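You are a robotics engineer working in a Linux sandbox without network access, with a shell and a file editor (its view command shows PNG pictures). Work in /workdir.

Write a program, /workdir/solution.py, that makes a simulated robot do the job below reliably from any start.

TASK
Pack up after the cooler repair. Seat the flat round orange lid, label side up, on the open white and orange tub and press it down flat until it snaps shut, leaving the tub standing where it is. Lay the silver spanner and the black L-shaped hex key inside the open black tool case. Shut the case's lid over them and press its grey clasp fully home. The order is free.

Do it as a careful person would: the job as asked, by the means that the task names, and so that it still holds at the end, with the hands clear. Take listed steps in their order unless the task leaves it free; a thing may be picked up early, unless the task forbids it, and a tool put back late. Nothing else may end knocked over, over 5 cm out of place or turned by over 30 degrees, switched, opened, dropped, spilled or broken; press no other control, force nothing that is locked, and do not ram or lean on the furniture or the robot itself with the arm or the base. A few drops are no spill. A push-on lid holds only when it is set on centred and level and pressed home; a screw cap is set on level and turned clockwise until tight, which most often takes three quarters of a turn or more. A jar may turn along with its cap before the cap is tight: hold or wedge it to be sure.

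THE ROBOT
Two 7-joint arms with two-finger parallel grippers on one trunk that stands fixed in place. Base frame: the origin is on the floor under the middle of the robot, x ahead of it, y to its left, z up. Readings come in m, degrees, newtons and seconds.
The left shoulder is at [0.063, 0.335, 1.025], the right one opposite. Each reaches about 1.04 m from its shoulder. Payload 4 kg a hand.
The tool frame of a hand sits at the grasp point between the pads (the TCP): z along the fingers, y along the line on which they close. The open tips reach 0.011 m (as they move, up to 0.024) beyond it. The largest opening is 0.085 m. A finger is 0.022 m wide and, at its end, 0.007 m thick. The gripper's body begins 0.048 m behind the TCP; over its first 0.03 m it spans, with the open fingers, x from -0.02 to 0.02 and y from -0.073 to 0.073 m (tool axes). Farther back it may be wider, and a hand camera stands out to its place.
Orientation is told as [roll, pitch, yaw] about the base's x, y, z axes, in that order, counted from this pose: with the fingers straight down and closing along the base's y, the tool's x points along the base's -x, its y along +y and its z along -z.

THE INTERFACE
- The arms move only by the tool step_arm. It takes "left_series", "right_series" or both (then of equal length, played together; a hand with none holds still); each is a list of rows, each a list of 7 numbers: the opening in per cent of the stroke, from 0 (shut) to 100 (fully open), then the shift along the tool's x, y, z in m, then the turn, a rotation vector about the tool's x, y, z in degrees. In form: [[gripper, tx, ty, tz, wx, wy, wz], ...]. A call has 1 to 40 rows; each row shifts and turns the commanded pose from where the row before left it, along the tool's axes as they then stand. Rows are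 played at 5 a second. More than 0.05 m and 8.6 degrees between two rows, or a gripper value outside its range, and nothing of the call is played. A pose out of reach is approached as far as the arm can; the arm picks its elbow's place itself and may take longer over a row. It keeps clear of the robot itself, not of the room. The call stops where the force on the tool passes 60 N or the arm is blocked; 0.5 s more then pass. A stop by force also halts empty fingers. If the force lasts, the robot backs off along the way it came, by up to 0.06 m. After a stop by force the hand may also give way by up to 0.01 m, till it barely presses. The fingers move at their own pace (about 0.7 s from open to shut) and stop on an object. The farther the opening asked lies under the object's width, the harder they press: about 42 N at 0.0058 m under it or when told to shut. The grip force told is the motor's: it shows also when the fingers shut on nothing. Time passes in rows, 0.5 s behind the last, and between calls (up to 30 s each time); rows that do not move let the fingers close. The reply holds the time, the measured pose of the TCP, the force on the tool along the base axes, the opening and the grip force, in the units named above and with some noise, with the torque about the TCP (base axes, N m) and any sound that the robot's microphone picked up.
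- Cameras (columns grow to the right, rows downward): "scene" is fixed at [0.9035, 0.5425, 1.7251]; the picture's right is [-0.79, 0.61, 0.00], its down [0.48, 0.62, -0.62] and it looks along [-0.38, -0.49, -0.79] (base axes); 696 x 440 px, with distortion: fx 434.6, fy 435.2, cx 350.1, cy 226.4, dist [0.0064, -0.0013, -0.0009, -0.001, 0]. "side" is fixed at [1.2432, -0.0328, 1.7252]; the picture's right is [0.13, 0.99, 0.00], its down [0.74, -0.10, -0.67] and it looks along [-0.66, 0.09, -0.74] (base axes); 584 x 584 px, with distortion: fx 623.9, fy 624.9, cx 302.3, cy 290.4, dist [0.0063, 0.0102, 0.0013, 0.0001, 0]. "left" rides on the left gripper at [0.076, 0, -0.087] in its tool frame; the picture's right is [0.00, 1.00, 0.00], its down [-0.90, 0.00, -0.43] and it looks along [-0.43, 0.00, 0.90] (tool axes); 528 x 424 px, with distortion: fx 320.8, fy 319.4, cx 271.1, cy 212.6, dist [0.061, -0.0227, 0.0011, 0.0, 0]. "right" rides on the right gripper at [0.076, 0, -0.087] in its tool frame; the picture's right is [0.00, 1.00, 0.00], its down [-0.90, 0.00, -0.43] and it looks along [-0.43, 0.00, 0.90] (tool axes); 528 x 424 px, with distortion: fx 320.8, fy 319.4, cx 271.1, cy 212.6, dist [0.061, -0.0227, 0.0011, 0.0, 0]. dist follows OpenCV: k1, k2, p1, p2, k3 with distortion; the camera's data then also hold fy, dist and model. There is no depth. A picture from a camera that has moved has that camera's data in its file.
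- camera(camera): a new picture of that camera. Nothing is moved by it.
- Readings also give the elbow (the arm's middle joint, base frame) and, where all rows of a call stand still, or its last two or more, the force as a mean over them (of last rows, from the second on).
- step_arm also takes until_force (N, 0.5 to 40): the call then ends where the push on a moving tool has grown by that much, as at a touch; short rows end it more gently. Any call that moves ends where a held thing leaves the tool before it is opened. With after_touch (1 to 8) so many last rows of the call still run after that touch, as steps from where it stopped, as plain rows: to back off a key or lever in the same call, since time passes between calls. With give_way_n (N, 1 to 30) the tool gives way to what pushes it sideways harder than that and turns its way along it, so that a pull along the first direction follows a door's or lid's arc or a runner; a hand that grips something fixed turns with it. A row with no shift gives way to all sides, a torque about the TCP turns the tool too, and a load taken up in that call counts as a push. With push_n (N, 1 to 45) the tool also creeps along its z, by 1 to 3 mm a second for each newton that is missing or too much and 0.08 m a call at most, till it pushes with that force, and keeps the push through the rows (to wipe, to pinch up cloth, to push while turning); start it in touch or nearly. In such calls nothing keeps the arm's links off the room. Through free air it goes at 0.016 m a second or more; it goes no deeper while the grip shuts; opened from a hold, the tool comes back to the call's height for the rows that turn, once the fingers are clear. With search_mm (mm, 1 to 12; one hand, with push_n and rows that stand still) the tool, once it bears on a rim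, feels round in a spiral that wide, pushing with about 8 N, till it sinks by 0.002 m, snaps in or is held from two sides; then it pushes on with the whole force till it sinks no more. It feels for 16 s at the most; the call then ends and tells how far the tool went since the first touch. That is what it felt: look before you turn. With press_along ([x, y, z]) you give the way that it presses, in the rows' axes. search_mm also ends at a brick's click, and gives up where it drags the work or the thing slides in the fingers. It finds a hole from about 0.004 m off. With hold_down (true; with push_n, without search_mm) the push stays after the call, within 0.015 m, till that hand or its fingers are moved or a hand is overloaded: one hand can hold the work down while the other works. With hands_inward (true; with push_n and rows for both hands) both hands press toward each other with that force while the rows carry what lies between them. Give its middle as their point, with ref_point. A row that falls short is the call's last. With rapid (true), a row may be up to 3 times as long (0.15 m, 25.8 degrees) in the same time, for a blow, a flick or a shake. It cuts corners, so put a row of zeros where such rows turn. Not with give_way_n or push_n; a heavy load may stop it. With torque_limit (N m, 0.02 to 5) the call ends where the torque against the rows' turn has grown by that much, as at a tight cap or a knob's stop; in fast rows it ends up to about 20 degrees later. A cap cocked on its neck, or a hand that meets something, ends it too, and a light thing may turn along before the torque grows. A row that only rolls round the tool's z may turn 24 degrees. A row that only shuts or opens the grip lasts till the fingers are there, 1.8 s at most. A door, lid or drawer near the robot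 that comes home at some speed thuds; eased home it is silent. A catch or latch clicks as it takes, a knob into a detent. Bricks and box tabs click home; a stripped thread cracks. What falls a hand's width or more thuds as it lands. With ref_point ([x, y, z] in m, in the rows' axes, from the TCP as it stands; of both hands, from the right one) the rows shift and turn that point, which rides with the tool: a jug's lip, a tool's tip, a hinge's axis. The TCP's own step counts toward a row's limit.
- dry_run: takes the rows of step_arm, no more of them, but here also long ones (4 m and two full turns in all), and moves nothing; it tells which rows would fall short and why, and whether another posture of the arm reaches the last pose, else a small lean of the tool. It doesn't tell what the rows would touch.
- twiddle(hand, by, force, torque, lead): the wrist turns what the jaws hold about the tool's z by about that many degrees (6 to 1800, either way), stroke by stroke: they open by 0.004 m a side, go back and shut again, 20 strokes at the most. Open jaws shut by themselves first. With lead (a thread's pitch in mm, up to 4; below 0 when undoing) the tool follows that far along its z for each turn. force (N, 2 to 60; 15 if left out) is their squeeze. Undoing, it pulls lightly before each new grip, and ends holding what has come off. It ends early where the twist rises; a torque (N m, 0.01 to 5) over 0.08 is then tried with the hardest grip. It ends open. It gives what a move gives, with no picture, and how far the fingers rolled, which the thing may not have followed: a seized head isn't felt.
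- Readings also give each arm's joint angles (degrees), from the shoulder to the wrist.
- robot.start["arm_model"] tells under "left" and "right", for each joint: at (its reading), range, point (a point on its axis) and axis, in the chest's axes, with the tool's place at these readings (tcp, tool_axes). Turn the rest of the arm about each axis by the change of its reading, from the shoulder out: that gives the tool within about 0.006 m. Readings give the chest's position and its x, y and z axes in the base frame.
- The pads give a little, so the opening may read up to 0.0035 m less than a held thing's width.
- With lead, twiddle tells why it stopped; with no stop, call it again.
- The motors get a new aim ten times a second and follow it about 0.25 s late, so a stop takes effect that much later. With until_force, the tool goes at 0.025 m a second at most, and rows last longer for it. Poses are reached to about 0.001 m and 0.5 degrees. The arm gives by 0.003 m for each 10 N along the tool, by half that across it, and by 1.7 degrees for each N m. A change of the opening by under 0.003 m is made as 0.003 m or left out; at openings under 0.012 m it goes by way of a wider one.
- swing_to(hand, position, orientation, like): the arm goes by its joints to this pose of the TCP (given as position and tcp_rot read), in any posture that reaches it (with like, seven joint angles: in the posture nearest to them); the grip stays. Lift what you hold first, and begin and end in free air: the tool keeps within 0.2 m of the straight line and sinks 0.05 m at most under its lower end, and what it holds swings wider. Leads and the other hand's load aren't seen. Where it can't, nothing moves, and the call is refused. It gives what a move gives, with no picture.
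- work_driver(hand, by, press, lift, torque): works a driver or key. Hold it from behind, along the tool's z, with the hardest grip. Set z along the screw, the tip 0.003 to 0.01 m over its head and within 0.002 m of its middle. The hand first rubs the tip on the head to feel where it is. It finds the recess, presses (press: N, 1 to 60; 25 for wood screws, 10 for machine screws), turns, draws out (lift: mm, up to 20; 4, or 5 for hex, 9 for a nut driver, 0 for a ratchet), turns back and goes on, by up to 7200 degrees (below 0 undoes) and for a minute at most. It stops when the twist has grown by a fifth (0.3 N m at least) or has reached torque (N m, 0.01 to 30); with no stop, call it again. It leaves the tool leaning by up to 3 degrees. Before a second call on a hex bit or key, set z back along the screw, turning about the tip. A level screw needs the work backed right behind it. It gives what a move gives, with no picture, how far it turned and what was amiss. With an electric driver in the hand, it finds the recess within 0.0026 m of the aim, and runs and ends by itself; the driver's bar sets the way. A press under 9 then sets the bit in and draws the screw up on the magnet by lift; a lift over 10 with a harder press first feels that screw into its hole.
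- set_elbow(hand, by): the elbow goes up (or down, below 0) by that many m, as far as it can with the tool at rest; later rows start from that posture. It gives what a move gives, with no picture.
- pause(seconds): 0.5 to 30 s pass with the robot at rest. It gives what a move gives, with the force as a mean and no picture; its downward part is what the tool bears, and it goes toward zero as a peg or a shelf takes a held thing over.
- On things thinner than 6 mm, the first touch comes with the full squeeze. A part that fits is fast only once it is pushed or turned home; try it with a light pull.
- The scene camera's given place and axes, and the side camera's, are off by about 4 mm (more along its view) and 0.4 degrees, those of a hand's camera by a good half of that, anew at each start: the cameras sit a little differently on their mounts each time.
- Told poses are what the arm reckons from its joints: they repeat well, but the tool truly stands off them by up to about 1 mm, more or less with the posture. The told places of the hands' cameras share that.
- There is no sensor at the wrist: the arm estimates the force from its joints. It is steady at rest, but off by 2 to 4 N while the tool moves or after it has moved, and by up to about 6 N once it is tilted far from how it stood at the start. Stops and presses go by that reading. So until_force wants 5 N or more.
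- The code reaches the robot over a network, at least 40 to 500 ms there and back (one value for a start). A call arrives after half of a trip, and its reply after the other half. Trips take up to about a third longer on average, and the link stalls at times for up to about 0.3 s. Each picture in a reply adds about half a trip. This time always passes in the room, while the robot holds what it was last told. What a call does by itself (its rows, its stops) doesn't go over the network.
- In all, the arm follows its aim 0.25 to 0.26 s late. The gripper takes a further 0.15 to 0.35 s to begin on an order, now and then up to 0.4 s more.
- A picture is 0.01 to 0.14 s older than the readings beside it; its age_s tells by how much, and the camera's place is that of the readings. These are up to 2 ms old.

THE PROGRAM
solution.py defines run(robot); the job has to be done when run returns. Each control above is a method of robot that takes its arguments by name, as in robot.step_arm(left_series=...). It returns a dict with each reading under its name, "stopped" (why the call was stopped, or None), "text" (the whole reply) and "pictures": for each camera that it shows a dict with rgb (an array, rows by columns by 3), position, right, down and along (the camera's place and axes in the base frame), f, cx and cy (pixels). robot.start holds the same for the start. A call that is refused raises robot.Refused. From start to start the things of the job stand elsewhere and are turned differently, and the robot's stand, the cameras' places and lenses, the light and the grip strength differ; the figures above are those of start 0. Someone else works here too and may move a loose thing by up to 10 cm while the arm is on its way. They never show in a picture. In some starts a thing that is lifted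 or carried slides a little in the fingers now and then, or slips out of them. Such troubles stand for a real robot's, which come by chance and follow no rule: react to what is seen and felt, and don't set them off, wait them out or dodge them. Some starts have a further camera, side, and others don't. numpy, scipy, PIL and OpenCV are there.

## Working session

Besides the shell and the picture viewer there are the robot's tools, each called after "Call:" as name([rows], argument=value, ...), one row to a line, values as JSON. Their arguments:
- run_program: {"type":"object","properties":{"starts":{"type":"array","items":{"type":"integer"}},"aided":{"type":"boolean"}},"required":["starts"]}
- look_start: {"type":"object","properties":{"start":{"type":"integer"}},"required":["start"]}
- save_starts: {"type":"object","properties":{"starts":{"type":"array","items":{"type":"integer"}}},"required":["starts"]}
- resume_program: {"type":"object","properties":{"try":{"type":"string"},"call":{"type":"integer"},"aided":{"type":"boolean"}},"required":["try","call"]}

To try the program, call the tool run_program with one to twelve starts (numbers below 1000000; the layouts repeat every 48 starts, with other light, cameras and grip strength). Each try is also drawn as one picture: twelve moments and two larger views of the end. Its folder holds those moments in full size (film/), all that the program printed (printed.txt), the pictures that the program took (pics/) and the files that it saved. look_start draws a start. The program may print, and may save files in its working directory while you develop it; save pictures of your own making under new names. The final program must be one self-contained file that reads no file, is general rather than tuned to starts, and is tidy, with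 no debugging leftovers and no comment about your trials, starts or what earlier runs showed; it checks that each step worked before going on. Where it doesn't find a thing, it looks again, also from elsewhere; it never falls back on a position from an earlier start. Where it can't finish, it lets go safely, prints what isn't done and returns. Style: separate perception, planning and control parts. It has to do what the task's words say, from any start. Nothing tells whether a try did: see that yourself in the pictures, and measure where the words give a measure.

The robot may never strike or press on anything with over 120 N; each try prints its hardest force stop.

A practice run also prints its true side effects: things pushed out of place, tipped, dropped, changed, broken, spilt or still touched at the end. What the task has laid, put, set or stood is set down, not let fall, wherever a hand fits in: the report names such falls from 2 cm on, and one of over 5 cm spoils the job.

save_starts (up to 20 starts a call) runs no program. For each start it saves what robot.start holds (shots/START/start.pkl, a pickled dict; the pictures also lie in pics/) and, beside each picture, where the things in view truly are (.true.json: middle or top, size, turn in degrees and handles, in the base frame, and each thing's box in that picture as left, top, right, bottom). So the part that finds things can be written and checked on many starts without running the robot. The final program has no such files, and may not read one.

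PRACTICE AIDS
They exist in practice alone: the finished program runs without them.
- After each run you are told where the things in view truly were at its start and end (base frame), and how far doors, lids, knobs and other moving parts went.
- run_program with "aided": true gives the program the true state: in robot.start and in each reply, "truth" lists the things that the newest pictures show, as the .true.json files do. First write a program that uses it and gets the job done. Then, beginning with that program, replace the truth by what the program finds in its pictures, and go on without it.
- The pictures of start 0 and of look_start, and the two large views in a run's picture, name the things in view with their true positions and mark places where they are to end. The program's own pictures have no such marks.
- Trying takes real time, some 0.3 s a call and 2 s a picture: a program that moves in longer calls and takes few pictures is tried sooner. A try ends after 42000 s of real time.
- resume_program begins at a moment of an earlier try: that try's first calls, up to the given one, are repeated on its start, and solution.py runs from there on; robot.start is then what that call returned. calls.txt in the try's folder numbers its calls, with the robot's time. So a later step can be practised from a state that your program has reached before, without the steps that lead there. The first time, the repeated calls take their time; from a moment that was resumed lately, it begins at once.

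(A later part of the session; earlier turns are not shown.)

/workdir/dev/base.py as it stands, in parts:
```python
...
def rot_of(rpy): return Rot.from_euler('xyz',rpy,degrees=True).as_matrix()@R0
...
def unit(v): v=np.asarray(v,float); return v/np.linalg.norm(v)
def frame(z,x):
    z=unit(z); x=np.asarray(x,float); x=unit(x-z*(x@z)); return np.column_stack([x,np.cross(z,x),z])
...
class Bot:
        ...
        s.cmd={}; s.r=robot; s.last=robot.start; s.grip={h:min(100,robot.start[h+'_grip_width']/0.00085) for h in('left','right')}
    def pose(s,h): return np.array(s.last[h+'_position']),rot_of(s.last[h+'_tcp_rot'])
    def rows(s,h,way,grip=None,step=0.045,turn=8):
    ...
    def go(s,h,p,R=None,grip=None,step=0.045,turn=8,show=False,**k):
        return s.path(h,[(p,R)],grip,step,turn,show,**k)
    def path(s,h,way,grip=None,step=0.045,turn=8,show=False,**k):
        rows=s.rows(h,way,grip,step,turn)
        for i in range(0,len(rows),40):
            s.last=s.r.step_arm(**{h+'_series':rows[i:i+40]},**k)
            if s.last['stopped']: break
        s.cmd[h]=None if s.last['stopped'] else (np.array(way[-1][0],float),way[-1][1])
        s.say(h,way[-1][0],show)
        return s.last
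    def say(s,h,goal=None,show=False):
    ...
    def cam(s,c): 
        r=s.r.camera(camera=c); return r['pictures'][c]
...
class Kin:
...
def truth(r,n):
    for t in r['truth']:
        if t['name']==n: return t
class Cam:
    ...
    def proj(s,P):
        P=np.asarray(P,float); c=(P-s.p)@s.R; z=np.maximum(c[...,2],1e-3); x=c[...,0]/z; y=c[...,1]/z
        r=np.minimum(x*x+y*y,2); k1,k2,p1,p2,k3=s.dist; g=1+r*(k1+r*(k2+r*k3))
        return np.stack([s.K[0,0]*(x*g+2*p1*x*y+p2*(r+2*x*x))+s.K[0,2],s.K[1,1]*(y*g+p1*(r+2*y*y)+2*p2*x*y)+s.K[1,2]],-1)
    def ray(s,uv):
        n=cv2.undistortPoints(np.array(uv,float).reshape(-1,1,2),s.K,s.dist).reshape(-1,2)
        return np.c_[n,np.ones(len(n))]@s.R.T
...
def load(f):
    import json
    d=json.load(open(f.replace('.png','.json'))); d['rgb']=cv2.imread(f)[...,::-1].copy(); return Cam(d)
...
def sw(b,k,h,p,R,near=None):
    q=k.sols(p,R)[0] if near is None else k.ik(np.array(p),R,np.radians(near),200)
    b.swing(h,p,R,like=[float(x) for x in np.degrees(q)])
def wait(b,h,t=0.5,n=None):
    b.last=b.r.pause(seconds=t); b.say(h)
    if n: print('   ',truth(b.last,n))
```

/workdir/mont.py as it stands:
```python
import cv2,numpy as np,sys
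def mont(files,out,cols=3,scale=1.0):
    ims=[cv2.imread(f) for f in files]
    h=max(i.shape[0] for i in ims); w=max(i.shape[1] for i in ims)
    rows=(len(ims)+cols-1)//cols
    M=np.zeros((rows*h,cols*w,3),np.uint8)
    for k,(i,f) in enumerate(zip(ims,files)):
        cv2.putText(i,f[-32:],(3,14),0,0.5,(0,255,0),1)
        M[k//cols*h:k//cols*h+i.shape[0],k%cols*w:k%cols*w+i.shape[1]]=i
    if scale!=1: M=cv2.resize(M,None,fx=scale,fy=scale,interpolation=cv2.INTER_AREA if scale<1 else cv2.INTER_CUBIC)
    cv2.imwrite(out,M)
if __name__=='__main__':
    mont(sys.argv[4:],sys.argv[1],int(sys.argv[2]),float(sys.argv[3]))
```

View /workdir/tmp/m1.png

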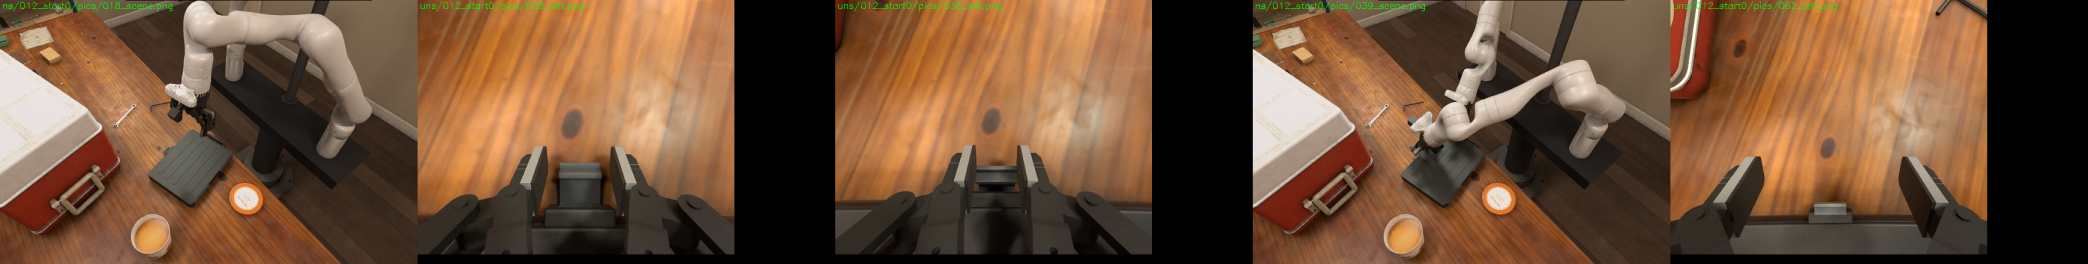

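```bash
cd /workdir && cat > dev/e7.py <<'E'
def run(robot):
    b=Bot(robot); h='left'; k=Kin(robot.start,h); wait(b,h); b.watch=['tool case clasp']
    L=truth(b.last,'tool case lid'); C=truth(b.last,'tool case clasp')
    H=np.array(L['pivot']); P=np.array(C['pivot']); f=unit((P-H)*[1,1,0]); up=np.array([0,0,1.]); s=np.cross(up,f)
    lam=np.radians(30); R=frame(-up*np.cos(lam)+f*np.sin(lam),f)
    def at(a,z):  # the tips' inner corner
        return P+a*f+up*z+0.011*R[:,0]-R[:,2]*0.024
    b.go(h,at(0.05,0.08),R,grip=50)
    Q=frame(-up*np.cos(0.8)+s*np.sin(0.8),s); m=P-0.14*f-0.02*s; m[2]=0.915
    sw(b,Kin(robot.start,'right'),'right',m+[0,0,0.06]-Q[:,2]*0.12,Q)
    b.go('right',m+[0,0,0.02]-Q[:,2]*0.024,Q,grip=0)
    b.go('right',m+[0,0,-0.01]-Q[:,2]*0.024,Q,step=0.004,until_force=6)
    b.last=robot.step_arm(right_series=[[0]*7]*10,push_n=42,press_along=[float(x) for x in -Q.T@up],hold_down=True); b.say('right')
    b.go(h,at(0.026,0.03),R,step=0.02)
    b.go(h,at(0.026,-0.008),R,step=0.02)
    b.go(h,at(0.026,-0.008),R,grip=30); wait(b,h)
    b.path(h,[(at(0.024*np.cos(t)+0.002,0.024*np.sin(t)-0.008),R) for t in np.radians([10,20,30,40,50])],step=0.002)
    p=b.cmd[h][0]
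    b.go(h,p,R,grip=50); wait(b,h,1)
    b.go(h,at(0.045,0.014),R); b.go(h,at(0.045,0.014),R,grip=0); wait(b,h)
    b.go(h,at(0.028,0.012),R,step=0.004); b.cam('scene')
    d=unit(-f-0.4*up)
    for n in (6,10,14,18,22,26,30,35,40,45):
        b.last=robot.step_arm(left_series=[[0]*7]*6,push_n=n,press_along=[float(x) for x in R.T@d]); print(n,end=' '); b.say(h); print('      R',b.last['right_position'],b.last['right_wrist_force'],truth(b.last,'tool case clasp')['pivot'])
        if truth(b.last,'tool case clasp')['now']<1: break
    b.cmd[h]=None
    b.go(h,at(0.04,0.03),R); wait(b,h); b.go(h,at(0.04,0.06),R,grip=100); b.cam(h)
E
cat dev/base.py dev/e7.py > solution.py
```

```text
(no output)
```

Call:
resume_program(try="009_start0", call=12, aided=true)

```text
start 0: the program ran to its end; ended at 80 s after 27 calls; force stops 0; side effects: tool case lid is still touched; picture: runs/013_start0/film.png
truly, at the start (base frame, m): hand cleaner tub middle [0.891, 0.255, 0.925], turned 29.0 degrees; spanner middle [0.73, -0.285, 0.883], turned 25.0 degrees; tool case top [0.646, 0.104, 0.884], turned -73.0 degrees; hex key middle [0.575, -0.242, 0.882], turned -22.0 degrees; tool case lid middle [0.615, 0.206, 1.01], turned to 92.1 degrees (shut 0.0, open 105.0); tool case clasp middle [0.68, -0.009, 0.889], turned to 75.0 degrees (shut 0.0, open 75.0); lid middle [0.57, 0.32, 0.885], turned -90.0 degrees
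truly, at the end (base frame, m): hand cleaner tub middle [0.891, 0.255, 0.925], turned 29.0 degrees; spanner middle [0.73, -0.285, 0.883], turned 25.0 degrees; tool case top [0.649, 0.112, 0.884], turned -74.0 degrees; hex key middle [0.575, -0.242, 0.882], turned -22.0 degrees; tool case lid middle [0.649, 0.112, 0.91], turned to -0.0 degrees (shut 0.0, open 105.0); tool case clasp middle [0.68, 0.007, 0.905], turned to 0.0 degrees (shut 0.0, open 75.0); tool case middle [0.632, 0.104, 0.893], turned -74.0 degrees; lid middle [0.57, 0.32, 0.885], turned -90.0 degrees; plain end carrying handle middle [1.001, 0.003, 0.942], turned to -0.0 degrees (shut 0.0, open 168.0)
truly, parts that move: tool case lid turns from 0 (shut) to 105 (open) degrees: 92.1 at the start, -0 to 92.1 on the way, -0 at the end; tool case clasp turns from 0 (shut) to 75 (open) degrees: 75 at the start, -0 to 75 on the way, 0 at the end; plain end carrying handle turns from 0 (shut) to 168 (open) degrees: -0 at the start, -0 to -0 on the way, -0 at the end
-0.009, 0.889] 75.0
r 43.5 [0.6, 0.1281, 0.9382] F [0.4, -0.4, 0.2] w 0.0 STOP MISS   | clasp [0.68, -0.009, 0.889] 75.0
r 46.1 [0.6011, 0.1289, 0.9375] F [-10.2, -8.9, 42.6] w 0.0     | clasp [0.682, -0.008, 0.889] 75.0
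l 48.1 [0.6847, -0.0173, 0.947] F [0.9, 0.1, -0.8] w 0.0423     | clasp [0.682, -0.007, 0.889] 75.0
l 49.1 [0.6856, -0.0171, 0.91] F [0.0, 0.0, -0.4] w 0.0423     | clasp [0.682, -0.007, 0.889] 75.0
l 51.1 [0.6851, -0.0164, 0.9096] F [0.7, 2.7, -0.3] w 0.028     | clasp [0.682, -0.007, 0.889] 74.9
l 52.2 [0.6852, -0.0163, 0.9097] F [0.0, 3.4, -0.4] w 0.028     | clasp [0.682, -0.007, 0.889] 74.7
l 55.9 [0.6836, -0.0105, 0.9274] F [4.5, -1.9, -3.7] w 0.028     | clasp [0.682, -0.005, 0.899] 33.1
l 57.9 [0.6831, -0.0104, 0.9278] F [0.1, 0.0, -0.7] w 0.0423     | clasp [0.682, -0.005, 0.899] 32.3
l 59.6 [0.6836, -0.0105, 0.9276] F [0.0, -0.2, -0.7] w 0.0423     | clasp [0.682, -0.005, 0.899] 32.3
l 61.2 [0.6902, -0.0354, 0.9319] F [1.3, 0.8, -0.4] w 0.0423     | clasp [0.682, -0.005, 0.899] 32.3
l 62.6 [0.6902, -0.0346, 0.9318] F [0.8, -0.2, -0.7] w 0.0     | clasp [0.682, -0.005, 0.899] 32.3
l 63.8 [0.6902, -0.0346, 0.9318] F [0.8, -0.3, -0.8] w 0.0     | clasp [0.682, -0.005, 0.899] 32.3
l 65.4 [0.6856, -0.0187, 0.9307] F [1.4, 0.7, 0.1] w 0.0     | clasp [0.682, -0.005, 0.899] 32.4
6 l 67.5 [0.6838, -0.0151, 0.9314] F [1.9, -3.7, 3.9] w 0.0     | clasp [0.682, -0.004, 0.901] 26.4
      R [0.6025, 0.1306, 0.9373] [-6.8, -5.6, 41.5] [0.679, 0.007, 0.892]
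10 l 69.3 [0.6832, -0.012, 0.9342] F [3.7, -5.5, 8.1] w 0.0     | clasp [0.682, -0.003, 0.902] 19.7
      R [0.6029, 0.1307, 0.9376] [-6.4, -5.2, 41.4] [0.679, 0.007, 0.892]
14 l 71.4 [0.6819, -0.0081, 0.9341] F [4.3, -8.0, 10.2] w 0.0     | clasp [0.681, 0.0, 0.904] 7.4
      R [0.603, 0.1309, 0.9376] [-6.2, -4.7, 41.2] [0.679, 0.008, 0.892]
18 l 73.2 [0.6816, -0.0065, 0.9346] F [7.8, -12.4, 12.1] w 0.0     | clasp [0.681, 0.001, 0.904] 6.0
      R [0.6027, 0.1321, 0.9375] [-5.3, -3.4, 40.6] [0.679, 0.009, 0.892]
22 l 75.1 [0.6798, -0.0003, 0.9345] F [5.4, -11.2, 15.1] w 0.0   ['heard: click']  | clasp [0.68, 0.006, 0.905] -0.0
      R [0.6019, 0.1358, 0.9375] [-5.0, -0.7, 40.0] [0.678, 0.013, 0.892]
l 76.1 [0.6845, -0.0209, 0.9313] F [0.3, 0.2, 0.9] w 0.0  MISS   | clasp [0.68, 0.007, 0.905] 0.0
l 77.2 [0.6843, -0.0208, 0.9316] F [0.2, 0.2, 0.7] w 0.0     | clasp [0.68, 0.007, 0.905] 0.0
l 79.3 [0.6847, -0.0222, 0.9604] F [-0.1, 0.6, -0.5] w 0.0847  MISS   | clasp [0.68, 0.007, 0.905] 0.0
```

```bash
cd /workdir && cat summ.py; cat > dev/lay.py <<'E'
import json,glob,numpy as np,pickle
def layout(n):
    T={}
    for f in sorted(glob.glob(f'/workdir/shots/{n}/pics/*.true.json')):
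        for t in json.load(open(f))['things']:
            k=t['name']
            if k=='tool case' and 'top' not in t: k='case body'
            T.setdefault(k,t)
    return T
if __name__=='__main__':
  for n in range(36):
    T=layout(n); o=f'{n:2d} '
    for k in('spanner','hex key'):
        t=T.get(k)
        if not t: o+=' '*28; continue
        c=np.array(t['handles'][0]); d=c[:2]-[0.063,-0.335]; a=(t['yaw']-np.degrees(np.arctan2(d[1],d[0]))+90)%180-90
        o+=f"{k[:2]} {c[0]:.2f} {c[1]:5.2f} r={np.hypot(*d):.2f} a={a:3.0f} | "
    L=T.get('tool case lid'); C=T.get('tool case clasp')
    if L:
        H=np.array(L['pivot']); ax=np.array(L['axis']); f=np.cross([0,0,1],ax); c=H+0.101*f
        o+=f"case {c[0]:.2f} {c[1]:5.2f} f={np.degrees(np.arctan2(f[1],f[0])):4.0f} {L['now']:.0f} | "
    t=T.get('hand cleaner tub'); o+=f"tub {t['centre'][:2]}" if t else ''
    t=T.get('lid'); o+=f" lid {t['centre'][:2]}" if t else ''
    print(o,[k for k in T if k not in('spanner','hex key','tool case lid','tool case clasp','hand cleaner tub','lid','tool case','case body')])
E
python3 dev/lay.py
```

```text
import pickle,json,glob,os,numpy as np
for i in sorted(int(x) for x in os.listdir('shots')):
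    s=pickle.load(open(f'shots/{i}/start.pkl','rb'))
    th={}
    for f in glob.glob(f'shots/{i}/pics/*.true.json'):
        for t in json.load(open(f))['things']: th[t['name']]=t
    print(i,list(s['pictures']),s['left_position'],s['right_position'],s['chest position'], s['pictures']['scene']['position'], s['pictures']['scene']['rgb'].shape)
    for n,t in sorted(th.items()):
        print('    ',n,{k:v for k,v in t.items() if k not in('name','box','moves','tilt')})
 0 sp 0.73 -0.28 r=0.67 a= 21 | he 0.56 -0.25 r=0.50 a=-31 | case 0.65  0.10 f= -73 92 | tub [0.891, 0.255] lid [0.57, 0.32] []
 1 sp 0.74 -0.50 r=0.70 a=-65 | he 0.58 -0.32 r=0.52 a=-85 | case 0.83  0.07 f=-110 92 | tub [0.67, 0.438] []
 2 sp 0.84 -0.46 r=0.79 a= 24 | he 0.79 -0.31 r=0.72 a=-44 | case 0.58 -0.09 f= -10 92 | tub [0.616, 0.463] lid [0.57, 0.27] []
 3 sp 0.77 -0.16 r=0.73 a=  1 | he 0.62 -0.32 r=0.56 a= 27 | case 0.59  0.04 f=  80 92 | tub [0.75, 0.282] lid [0.57, 0.32] []
 4 sp 0.73 -0.23 r=0.67 a=-26 | he 0.72 -0.45 r=0.67 a= 59 | case 0.54  0.05 f= -23 105 | tub [0.808, 0.218] lid [0.52, 0.32] []
 5 sp 0.66 -0.43 r=0.60 a=-66 | he 0.60 -0.26 r=0.54 a= 52 | case 0.62 -0.09 f=  96 92 | tub [0.696, 0.323] []
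 6 sp 0.71 -0.43 r=0.65 a=  3 | he 0.56 -0.38 r=0.50 a= 24 | case 0.75 -0.00 f=  91 92 | tub [0.581, 0.433] lid [0.52, 0.22] []
 7 sp 0.79 -0.26 r=0.73 a=-69 | he 0.60 -0.29 r=0.54 a= 67 | case 0.67  0.00 f= 155 92 | tub [0.665, 0.276] lid [0.52, 0.27] []
 8 sp 0.46 -0.34 r=0.40 a=-64 | he 0.56 -0.34 r=0.50 a=-60 | case 0.73  0.10 f=   1 92 | tub [0.563, 0.48] lid [0.52, 0.27] []
 9 sp 0.53 -0.40 r=0.47 a=-22 | he 0.44 -0.30 r=0.37 a= 11 | case 0.54  0.02 f=-148 92 | tub [0.639, 0.303] []
10 sp 0.61 -0.48 r=0.57 a= 60 | he 0.60 -0.34 r=0.53 a= 70 | case 0.73  0.02 f=  -3 92 | tub [0.623, 0.368] lid [0.52, 0.22] []
11 sp 0.60 -0.41 r=0.54 a= 77 | he 0.48 -0.45 r=0.43 a= 38 | case 0.52  0.04 f=  70 92 | tub [0.61, 0.407] lid [0.47, 0.32] []
12 sp 0.63 -0.46 r=0.58 a=-50 | he 0.53 -0.16 r=0.50 a= 66 | case 0.55  0.01 f=  89 92 | tub [0.805, 0.082] lid [0.52, 0.22] []
13 sp 0.61 -0.36 r=0.55 a= 67 | he 0.55 -0.24 r=0.50 a=  5 | case 0.69  0.00 f= 121 92 | tub [0.623, 0.481] lid [0.52, 0.27] []
14 sp 0.66 -0.48 r=0.61 a=-24 | he 0.44 -0.34 r=0.38 a= 36 | case 0.62 -0.07 f= -67 92 | tub [0.713, 0.205] lid [0.47, 0.22] []
15 sp 0.75 -0.23 r=0.69 a=  1 | he 0.50 -0.49 r=0.46 a=-18 | case 0.79  0.11 f= -36 92 | tub [0.614, 0.464] []
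16 sp 0.66 -0.43 r=0.60 a= 74 | he 0.69 -0.26 r=0.63 a=  3 | case 0.78  0.05 f= -91 92 | tub [0.624, 0.395] []
17 sp 0.72 -0.37 r=0.65 a= 36 | he 0.48 -0.43 r=0.43 a= 86 | case 0.54  0.08 f=  13 92 | tub [0.5, 0.482] lid [0.52, 0.32] []
18 sp 0.74 -0.58 r=0.73 a= 56 | he 0.56 -0.60 r=0.56 a=-29 | case 0.67 -0.16 f=-168 92 | tub [0.617, 0.458] lid [0.52, 0.22] []
19 sp 0.67 -0.38 r=0.60 a= 34 | he 0.80 -0.33 r=0.73 a= 86 | case 0.56  0.05 f= 141 92 | tub [0.723, 0.349] []
20 sp 0.65 -0.34 r=0.59 a= 73 | he 0.58 -0.58 r=0.57 a= -5 | case 0.56 -0.04 f= -20 105 | tub [0.553, 0.412] lid [0.52, 0.22] []
21 sp 0.78 -0.40 r=0.72 a= 88 | he 0.55 -0.53 r=0.52 a= 44 | case 0.61 -0.14 f=-178 92 | tub [0.654, 0.454] lid [0.57, 0.22] []
22 sp 0.64 -0.51 r=0.61 a= 28 | he 0.66 -0.26 r=0.60 a= 18 | case 0.66 -0.08 f=  70 92 | tub [0.654, 0.367] []
23 sp 0.57 -0.43 r=0.51 a= 57 | he 0.69 -0.31 r=0.63 a=-25 | case 0.67  0.06 f=-123 92 | tub [0.54, 0.471] lid [0.47, 0.32] []
24 sp 0.80 -0.30 r=0.74 a= 88 | he 0.59 -0.32 r=0.52 a=-39 | case 0.63 -0.04 f= 153 92 | tub [0.672, 0.416] []
25 sp 0.66 -0.25 r=0.60 a=-67 | he 0.67 -0.39 r=0.61 a= -9 | case 0.77  0.08 f=  73 92 | tub [0.603, 0.463] []
26 sp 0.71 -0.49 r=0.66 a=-75 | he 0.57 -0.57 r=0.56 a=-44 | case 0.65 -0.11 f= -89 92 | tub [0.879, 0.077] []
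27 sp 0.67 -0.46 r=0.62 a= 56 | he 0.55 -0.42 r=0.49 a=-36 | case 0.52  0.04 f= -87 92 | tub [0.752, 0.16] []
28 sp 0.79 -0.44 r=0.74 a=-26 | he 0.52 -0.49 r=0.48 a= 54 | case 0.54 -0.10 f=   6 92 | tub [0.796, 0.093] []
29 sp 0.59 -0.49 r=0.55 a=-48 | he 0.42 -0.17 r=0.39 a=-12 | case 0.52  0.07 f= -51 92 | tub [0.513, 0.427] lid [0.37, 0.32] []
30 sp 0.58 -0.33 r=0.52 a=-28 | he 0.76 -0.34 r=0.69 a=-39 | case 0.64 -0.02 f=  -4 92 | tub [0.69, 0.326] []
31 sp 0.75 -0.30 r=0.69 a= 58 | he 0.64 -0.53 r=0.61 a=-70 | case 0.56 -0.04 f= -87 105 | tub [0.661, 0.399] lid [0.52, 0.27] []
32 sp 0.48 -0.15 r=0.46 a=-43 | he 0.67 -0.19 r=0.62 a=-54 | case 0.77  0.10 f=  -3 92 | tub [0.724, 0.35] lid [0.52, 0.32] []
33 sp 0.77 -0.47 r=0.72 a=  1 | he 0.63 -0.41 r=0.57 a= 83 | case 0.65 -0.05 f= -87 92 | tub [0.723, 0.261] []
34 sp 0.76 -0.17 r=0.72 a= 81 | he 0.65 -0.53 r=0.62 a=-45 | case 0.58 -0.10 f=  14 92 | tub [0.785, 0.169] []
35 sp 0.80 -0.44 r=0.75 a=-19 | he 0.56 -0.33 r=0.50 a=  8 | case 0.71  0.04 f=-112 92 | tub [0.654, 0.451] []
```

```bash
cd /workdir && python3 mont.py tmp/m1.png 3 0.9 shots/{8,10,15,32,1,5,12,20,27}/pics/000_scene.png
```

```text
(no output)
```

View /workdir/tmp/m1.png

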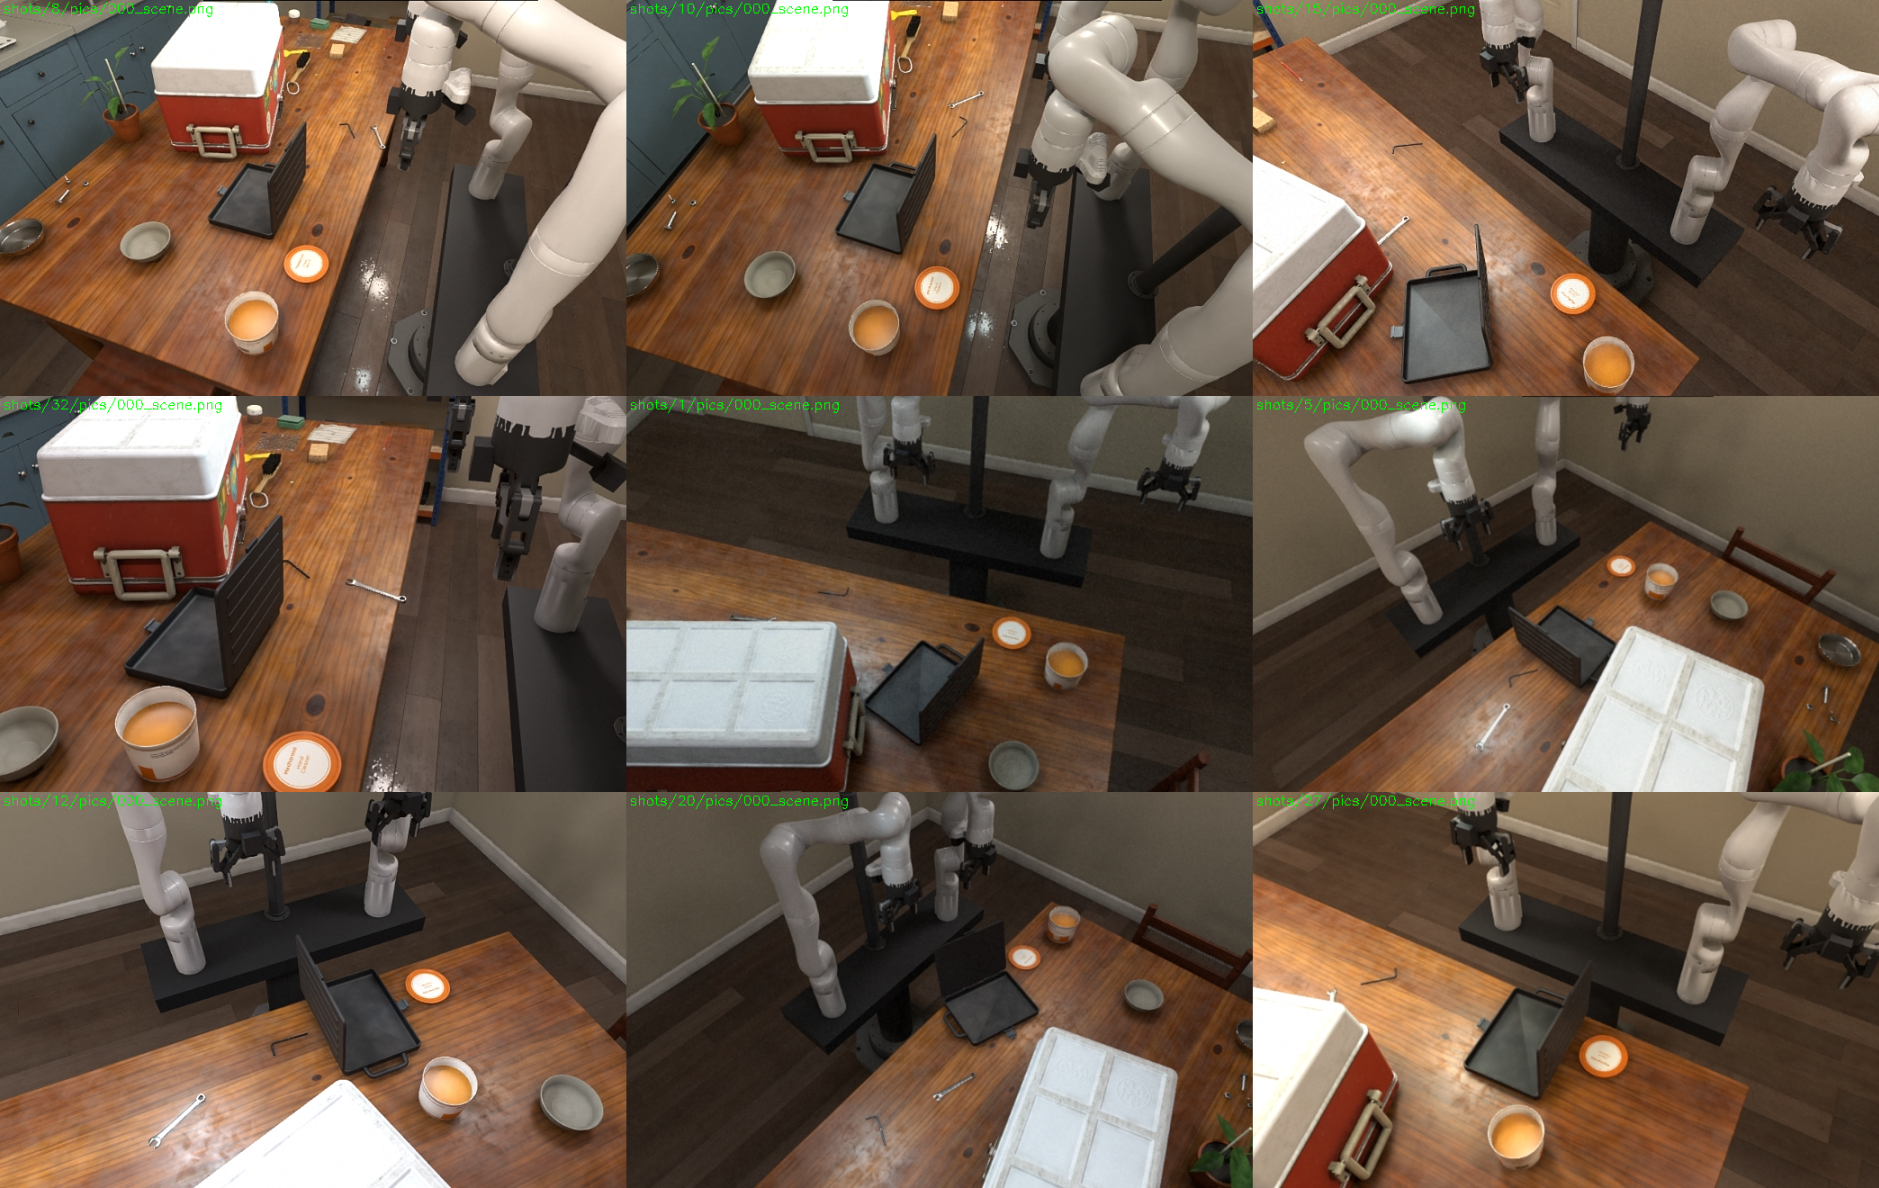

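```bash
cd /workdir && cat > dev/t_cool.py <<'E'
import sys; sys.path.insert(0,'/workdir/dev')
from base import *
from scipy.optimize import minimize
import os
S={0:(0.48,0.32),2:(0.48,0.27),3:(0.48,0.32),8:(0.43,0.27),10:(0.43,0.22),32:(0.43,0.32),18:(0.43,0.22),11:(0.38,0.32),14:(0.38,0.22),20:(0.43,0.22),23:(0.38,0.32),4:(0.43,0.32)}
def box(p,ex,ey):
    x,y,a,L,W,H=p; u=np.array([np.cos(a),np.sin(a),0]); v=np.array([-np.sin(a),np.cos(a),0])
    return [np.array([ex+x,ey+y,0.88])+i*W*u-j*L*v+k*np.array([0,0,H]) for k in(0,1) for i,j in((0,0),(1,0),(1,1),(0,1))]
p=[0.36,-0.42,np.radians(-16),0.57,0.33,0.33]
if len(sys.argv)>1: p=eval(sys.argv[1])
fs=[]
for n in (8,32,18,11,14,0):
  for c in('scene',):
    f=f'shots/{n}/pics/000_{c}.png'
    cam=load(f); im=cv2.resize(cam.rgb[...,::-1],None,fx=1.5,fy=1.5); uv=(cam.proj(box(p,*S[n]))*1.5+0.25).round().astype(int)
    for a,b in [(0,1),(1,2),(2,3),(3,0),(4,5),(5,6),(6,7),(7,4),(0,4),(1,5),(2,6),(3,7)]: cv2.line(im,tuple(map(int,uv[a])),tuple(map(int,uv[b])),(0,255,0),1)
    cv2.imwrite(f'tmp/c{n}{c}.png',im); fs.append(f'tmp/c{n}{c}.png')
os.system('python3 mont.py tmp/m1.png 2 0.9 '+' '.join(fs))
E
python3 dev/t_cool.py
```

```text
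(no output)
```

View /workdir/tmp/m1.png

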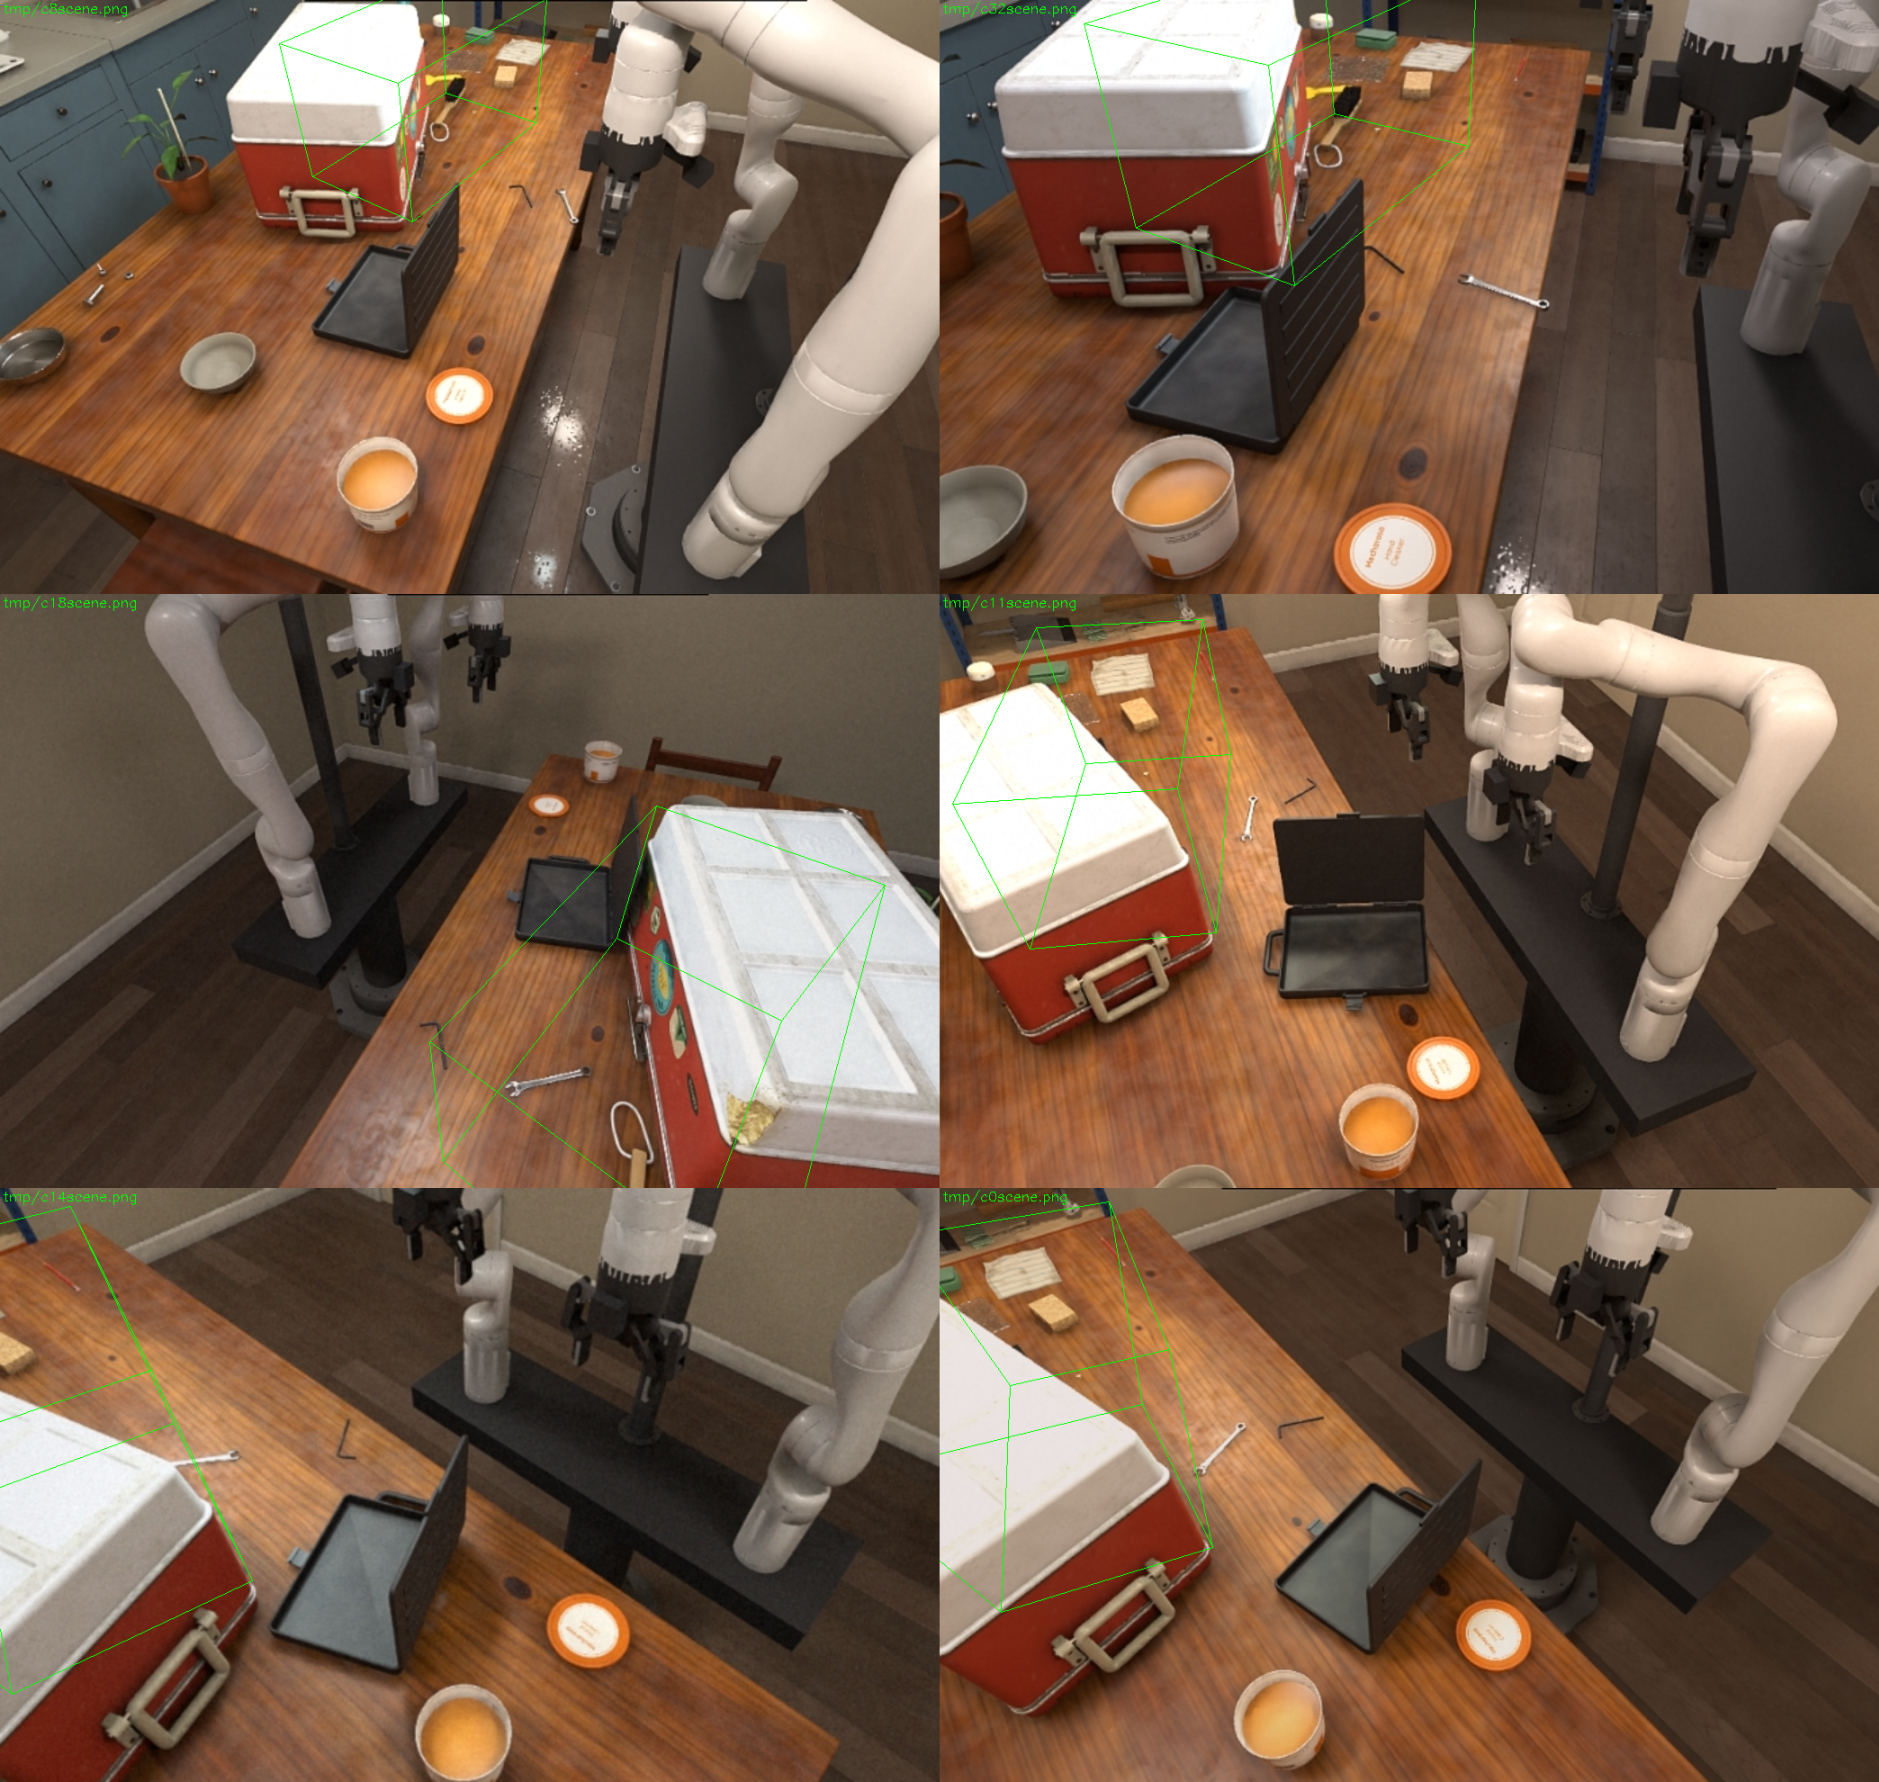

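```bash
cd /workdir && cat > dev/t_tri.py <<'E'
import sys; sys.path.insert(0,'/workdir/dev')
from base import *
S={0:(0.48,0.32),8:(0.43,0.27),32:(0.43,0.32),18:(0.43,0.22),11:(0.38,0.32),14:(0.38,0.22)}
off={8:(0,0),32:(940,0),18:(0,594),11:(940,594),14:(0,1188),0:(940,1188)}
def tri(d):
    A=np.zeros((3,3)); b=np.zeros(3)
    for n,uv in d.items():
        c=load(f'shots/{n}/pics/000_scene.png'); r=unit(c.ray((np.array(uv)-off[n])/1.35)[0]); M=np.eye(3)-np.outer(r,r); A+=M; b+=M@(c.p-[*S[n],0])
    return np.linalg.solve(A,b).round(3)
print('rim near-left',tri({8:(388,146),32:(1262,165),18:(650,846),11:(1188,863),14:(211,1513),0:(1168,1477)}))
print('top near-left',tri({8:(380,102),32:(1255,104),18:(668,808),11:(1160,812),14:(175,1467),0:(1125,1428)}))
print('rim far-left',tri({8:(232,140),32:(1003,152),11:(978,955)}))
print('top far-left',tri({8:(229,97),32:(997,90),11:(950,905),18:(850,815)}))
print('top near-right',tri({8:(415,8),11:(1038,685),18:(782,1100)}))
print('rim near-right',tri({8:(425,40),18:(735,1148),32:(1308,60)}))
print('base near-left',tri({8:(405,228),11:(1210,945),14:(250,1612),0:(1208,1562)}))
print('base far-left',tri({8:(262,228),32:(1055,294),11:(1030,1043),0:(1020,1712)}))
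print('handle',tri({8:(326,235),32:(1157,305),11:(1133,1003),14:(182,1718),0:(1142,1650)}))
E
python3 dev/t_tri.py
```

```text
rim near-left [ 0.374 -0.383  1.097]
top near-left [ 0.386 -0.397  1.184]
rim far-left [ 0.685 -0.297  1.102]
top far-left [ 0.673 -0.305  1.191]
top near-right [ 0.536 -0.884  1.181]
rim near-right [ 0.516 -0.899  1.076]
base near-left [ 0.38  -0.409  0.858]
base far-left [ 0.702 -0.323  0.861]
handle [ 0.532 -0.32   0.874]
```

```bash
cd /workdir && cat > dev/t_hand.py <<'E'
import sys; sys.path.insert(0,'/workdir/dev')
from base import *
import os
# hand seen edge-on: picture resampled on the tool's x-z or y-z plane
out=[]
for n in range(36):
  s=pickle.load(open(f'shots/{n}/start.pkl','rb'))
  for c in s['pictures']:
    if c in('left','right'): continue
    cam=Cam(s['pictures'][c])
    for h in('left','right'):
        p=np.array(s[h+'_position']); R=rot_of(s[h+'_tcp_rot']); m=p-0.15*R[:,2]; d=unit(m-cam.p); uv=cam.proj(np.array([p,p-0.25*R[:,2]]))
        if (uv>5).all() and (uv<np.array(cam.rgb.shape[1::-1])-5).all():
            for ax in(0,1): out.append((abs(d@R[:,1-ax])*cam.K[0,0]/np.linalg.norm(m-cam.p),abs(d@R[:,1-ax]),ax,n,c,h))
out.sort(reverse=True); ims=[]
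for ax in(0,1):
  for o in [o for o in out if o[2]==ax and o[1]>0.75][:3]:
    print(o); _,_,_,n,c,h=o
    s=pickle.load(open(f'shots/{n}/start.pkl','rb')); cam=Cam(s['pictures'][c]); p=np.array(s[h+'_position']); R=rot_of(s[h+'_tcp_rot'])
    Z,X=np.meshgrid(np.arange(-0.4,0.05,0.0007),np.arange(-0.16,0.16,0.0007),indexing='ij')
    uv=cam.proj(p+Z[...,None]*R[:,2]+X[...,None]*R[:,ax]).astype(np.float32); im=cv2.remap(cam.rgb[...,::-1].copy(),uv[...,0],uv[...,1],cv2.INTER_CUBIC)
    im=(255*(im/255.)**0.6).astype(np.uint8)
    for z in np.arange(-0.35,0.04,0.05): y=int((z+0.4)/0.0007); cv2.line(im,(0,y),(999,y),(0,255,0)); cv2.putText(im,f'{z:.2f}',(0,y),0,0.4,(0,255,255))
    for x in np.arange(-0.15,0.16,0.05): y=int((x+0.16)/0.0007); cv2.line(im,(y,0),(y,999),(0,255,0)); cv2.putText(im,f'{"xy"[ax]}{x:.2f}',(y,12),0,0.4,(0,255,255))
    ims.append(im)
cv2.imwrite('tmp/m1.png',np.vstack([np.hstack(ims[:3]),np.hstack((ims[3:]*3)[:3])]))
E
python3 dev/t_hand.py
```

```text
(np.float64(738.8677446442114), np.float64(0.8845379951504604), 0, 19, 'side', 'right')
(np.float64(696.0790593478586), np.float64(0.8422797161083317), 0, 7, 'side', 'right')
(np.float64(603.0260425352471), np.float64(0.8336473945492461), 0, 13, 'side', 'right')
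(np.float64(507.6561377276755), np.float64(0.7924456055633546), 1, 12, 'side', 'left')
(np.float64(478.9739705073986), np.float64(0.794829053899324), 1, 4, 'side', 'left')
(np.float64(464.571934834445), np.float64(0.8572427422513494), 1, 22, 'side', 'right')
```

View /workdir/tmp/m1.png

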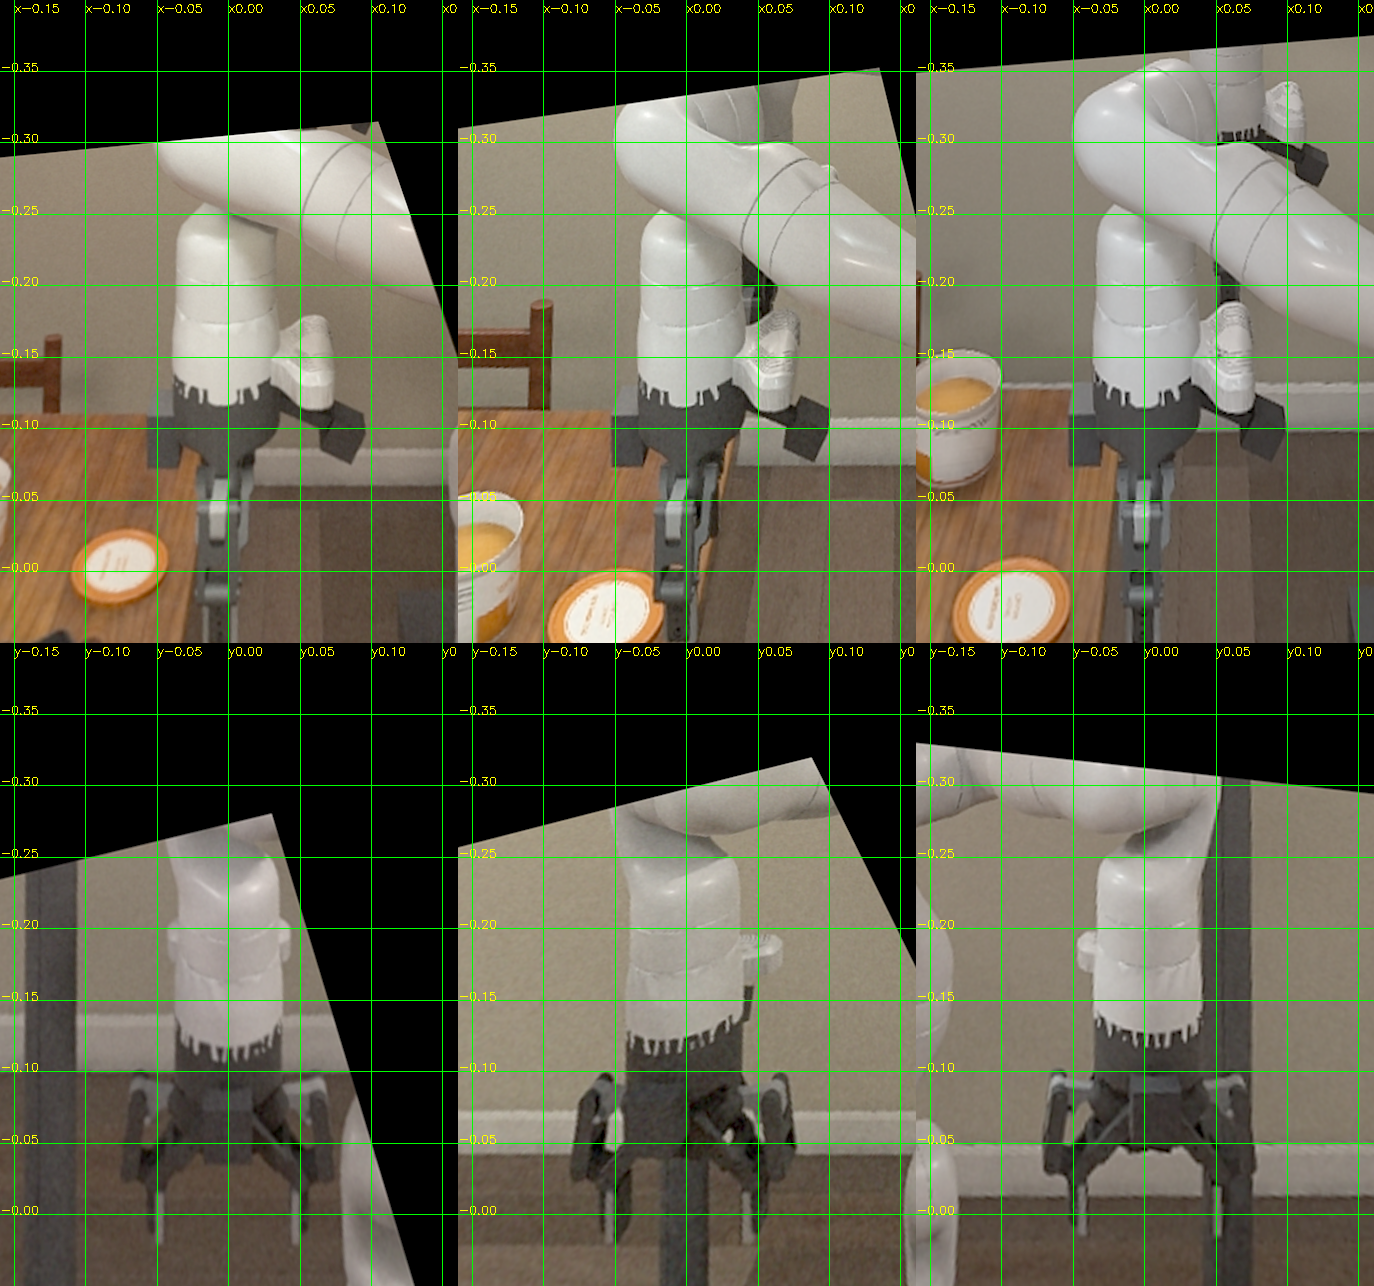

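```bash
cd /workdir && python3 -c "
import pickle,numpy as np
s=pickle.load(open('shots/0/start.pkl','rb'))
for h in('left','right'):
    m=s['arm_model'][h]
    for k in m: print(h,k,np.round(m[k],3).tolist())
print([k for k in s])
for n in range(36):
    s=pickle.load(open(f'shots/{n}/start.pkl','rb')); print(n,s['left_position'],s['right_position'],s['left_joint angles'],s['right_joint angles']) if n%4==1 else 0
"
cat > dev/e8.py <<'E'
def run(robot):
    b=Bot(robot)
    for h,sg in(('left',1),('right',-1)):
        p,R=b.pose(h); b.go(h,p+[0,0,0.06],R)
    for h,y in(('left',0.27),('right',-0.3)):
        k=Kin(robot.start,h); a=np.radians(38); R=frame([np.sin(a),0,-np.cos(a)],[1,0,0])
        sw(b,k,h,[0.44,y,1.33],R)
    for c in('left','right','scene'): b.cam(c)
E
cat dev/base.py dev/e8.py > solution.py
```

```text
left at [31.75, -0.03, 3.91, 73.34, 0.0, 106.7, 152.07]
left range [[-175.0, 175.0], [-126.0, 126.0], [-175.0, 175.0], [2.0, 145.0], [-175.0, 175.0], [-117.0, 117.0], [-175.0, 175.0]]
left point [[0.06, 0.33, -0.128], [0.063, 0.335, 0.0], [0.066, 0.34, 0.21], [0.063, 0.334, 0.421], [0.237, 0.236, 0.481], [0.326, 0.188, 0.511], [0.326, 0.188, 0.344]]
left axis [[0.0, 0.0, -1.0], [0.526, 0.85, 0.0], [-0.0, 0.0, 1.0], [0.467, 0.884, 0.0], [0.847, -0.447, 0.287], [0.467, 0.884, -0.0], [-0.0, 0.0, -1.0]]Traceback (most recent call last):
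  File "<string>", line 6, in <module>
    for k in m: print(h,k,np.round(m[k],3).tolist())
                          ~~~~~~~~^^^^^^^^
    return _wrapfunc(a, 'round', decimals=decimals, out=out)
    return _wrapit(obj, method, *args, **kwds)
    result = getattr(arr, method)(*args, **kwds)
numpy._core._exceptions._UFuncOutputCastingError: Cannot cast ufunc 'multiply' output from dtype('float64') to dtype('bool') with casting rule 'same_kind'
```

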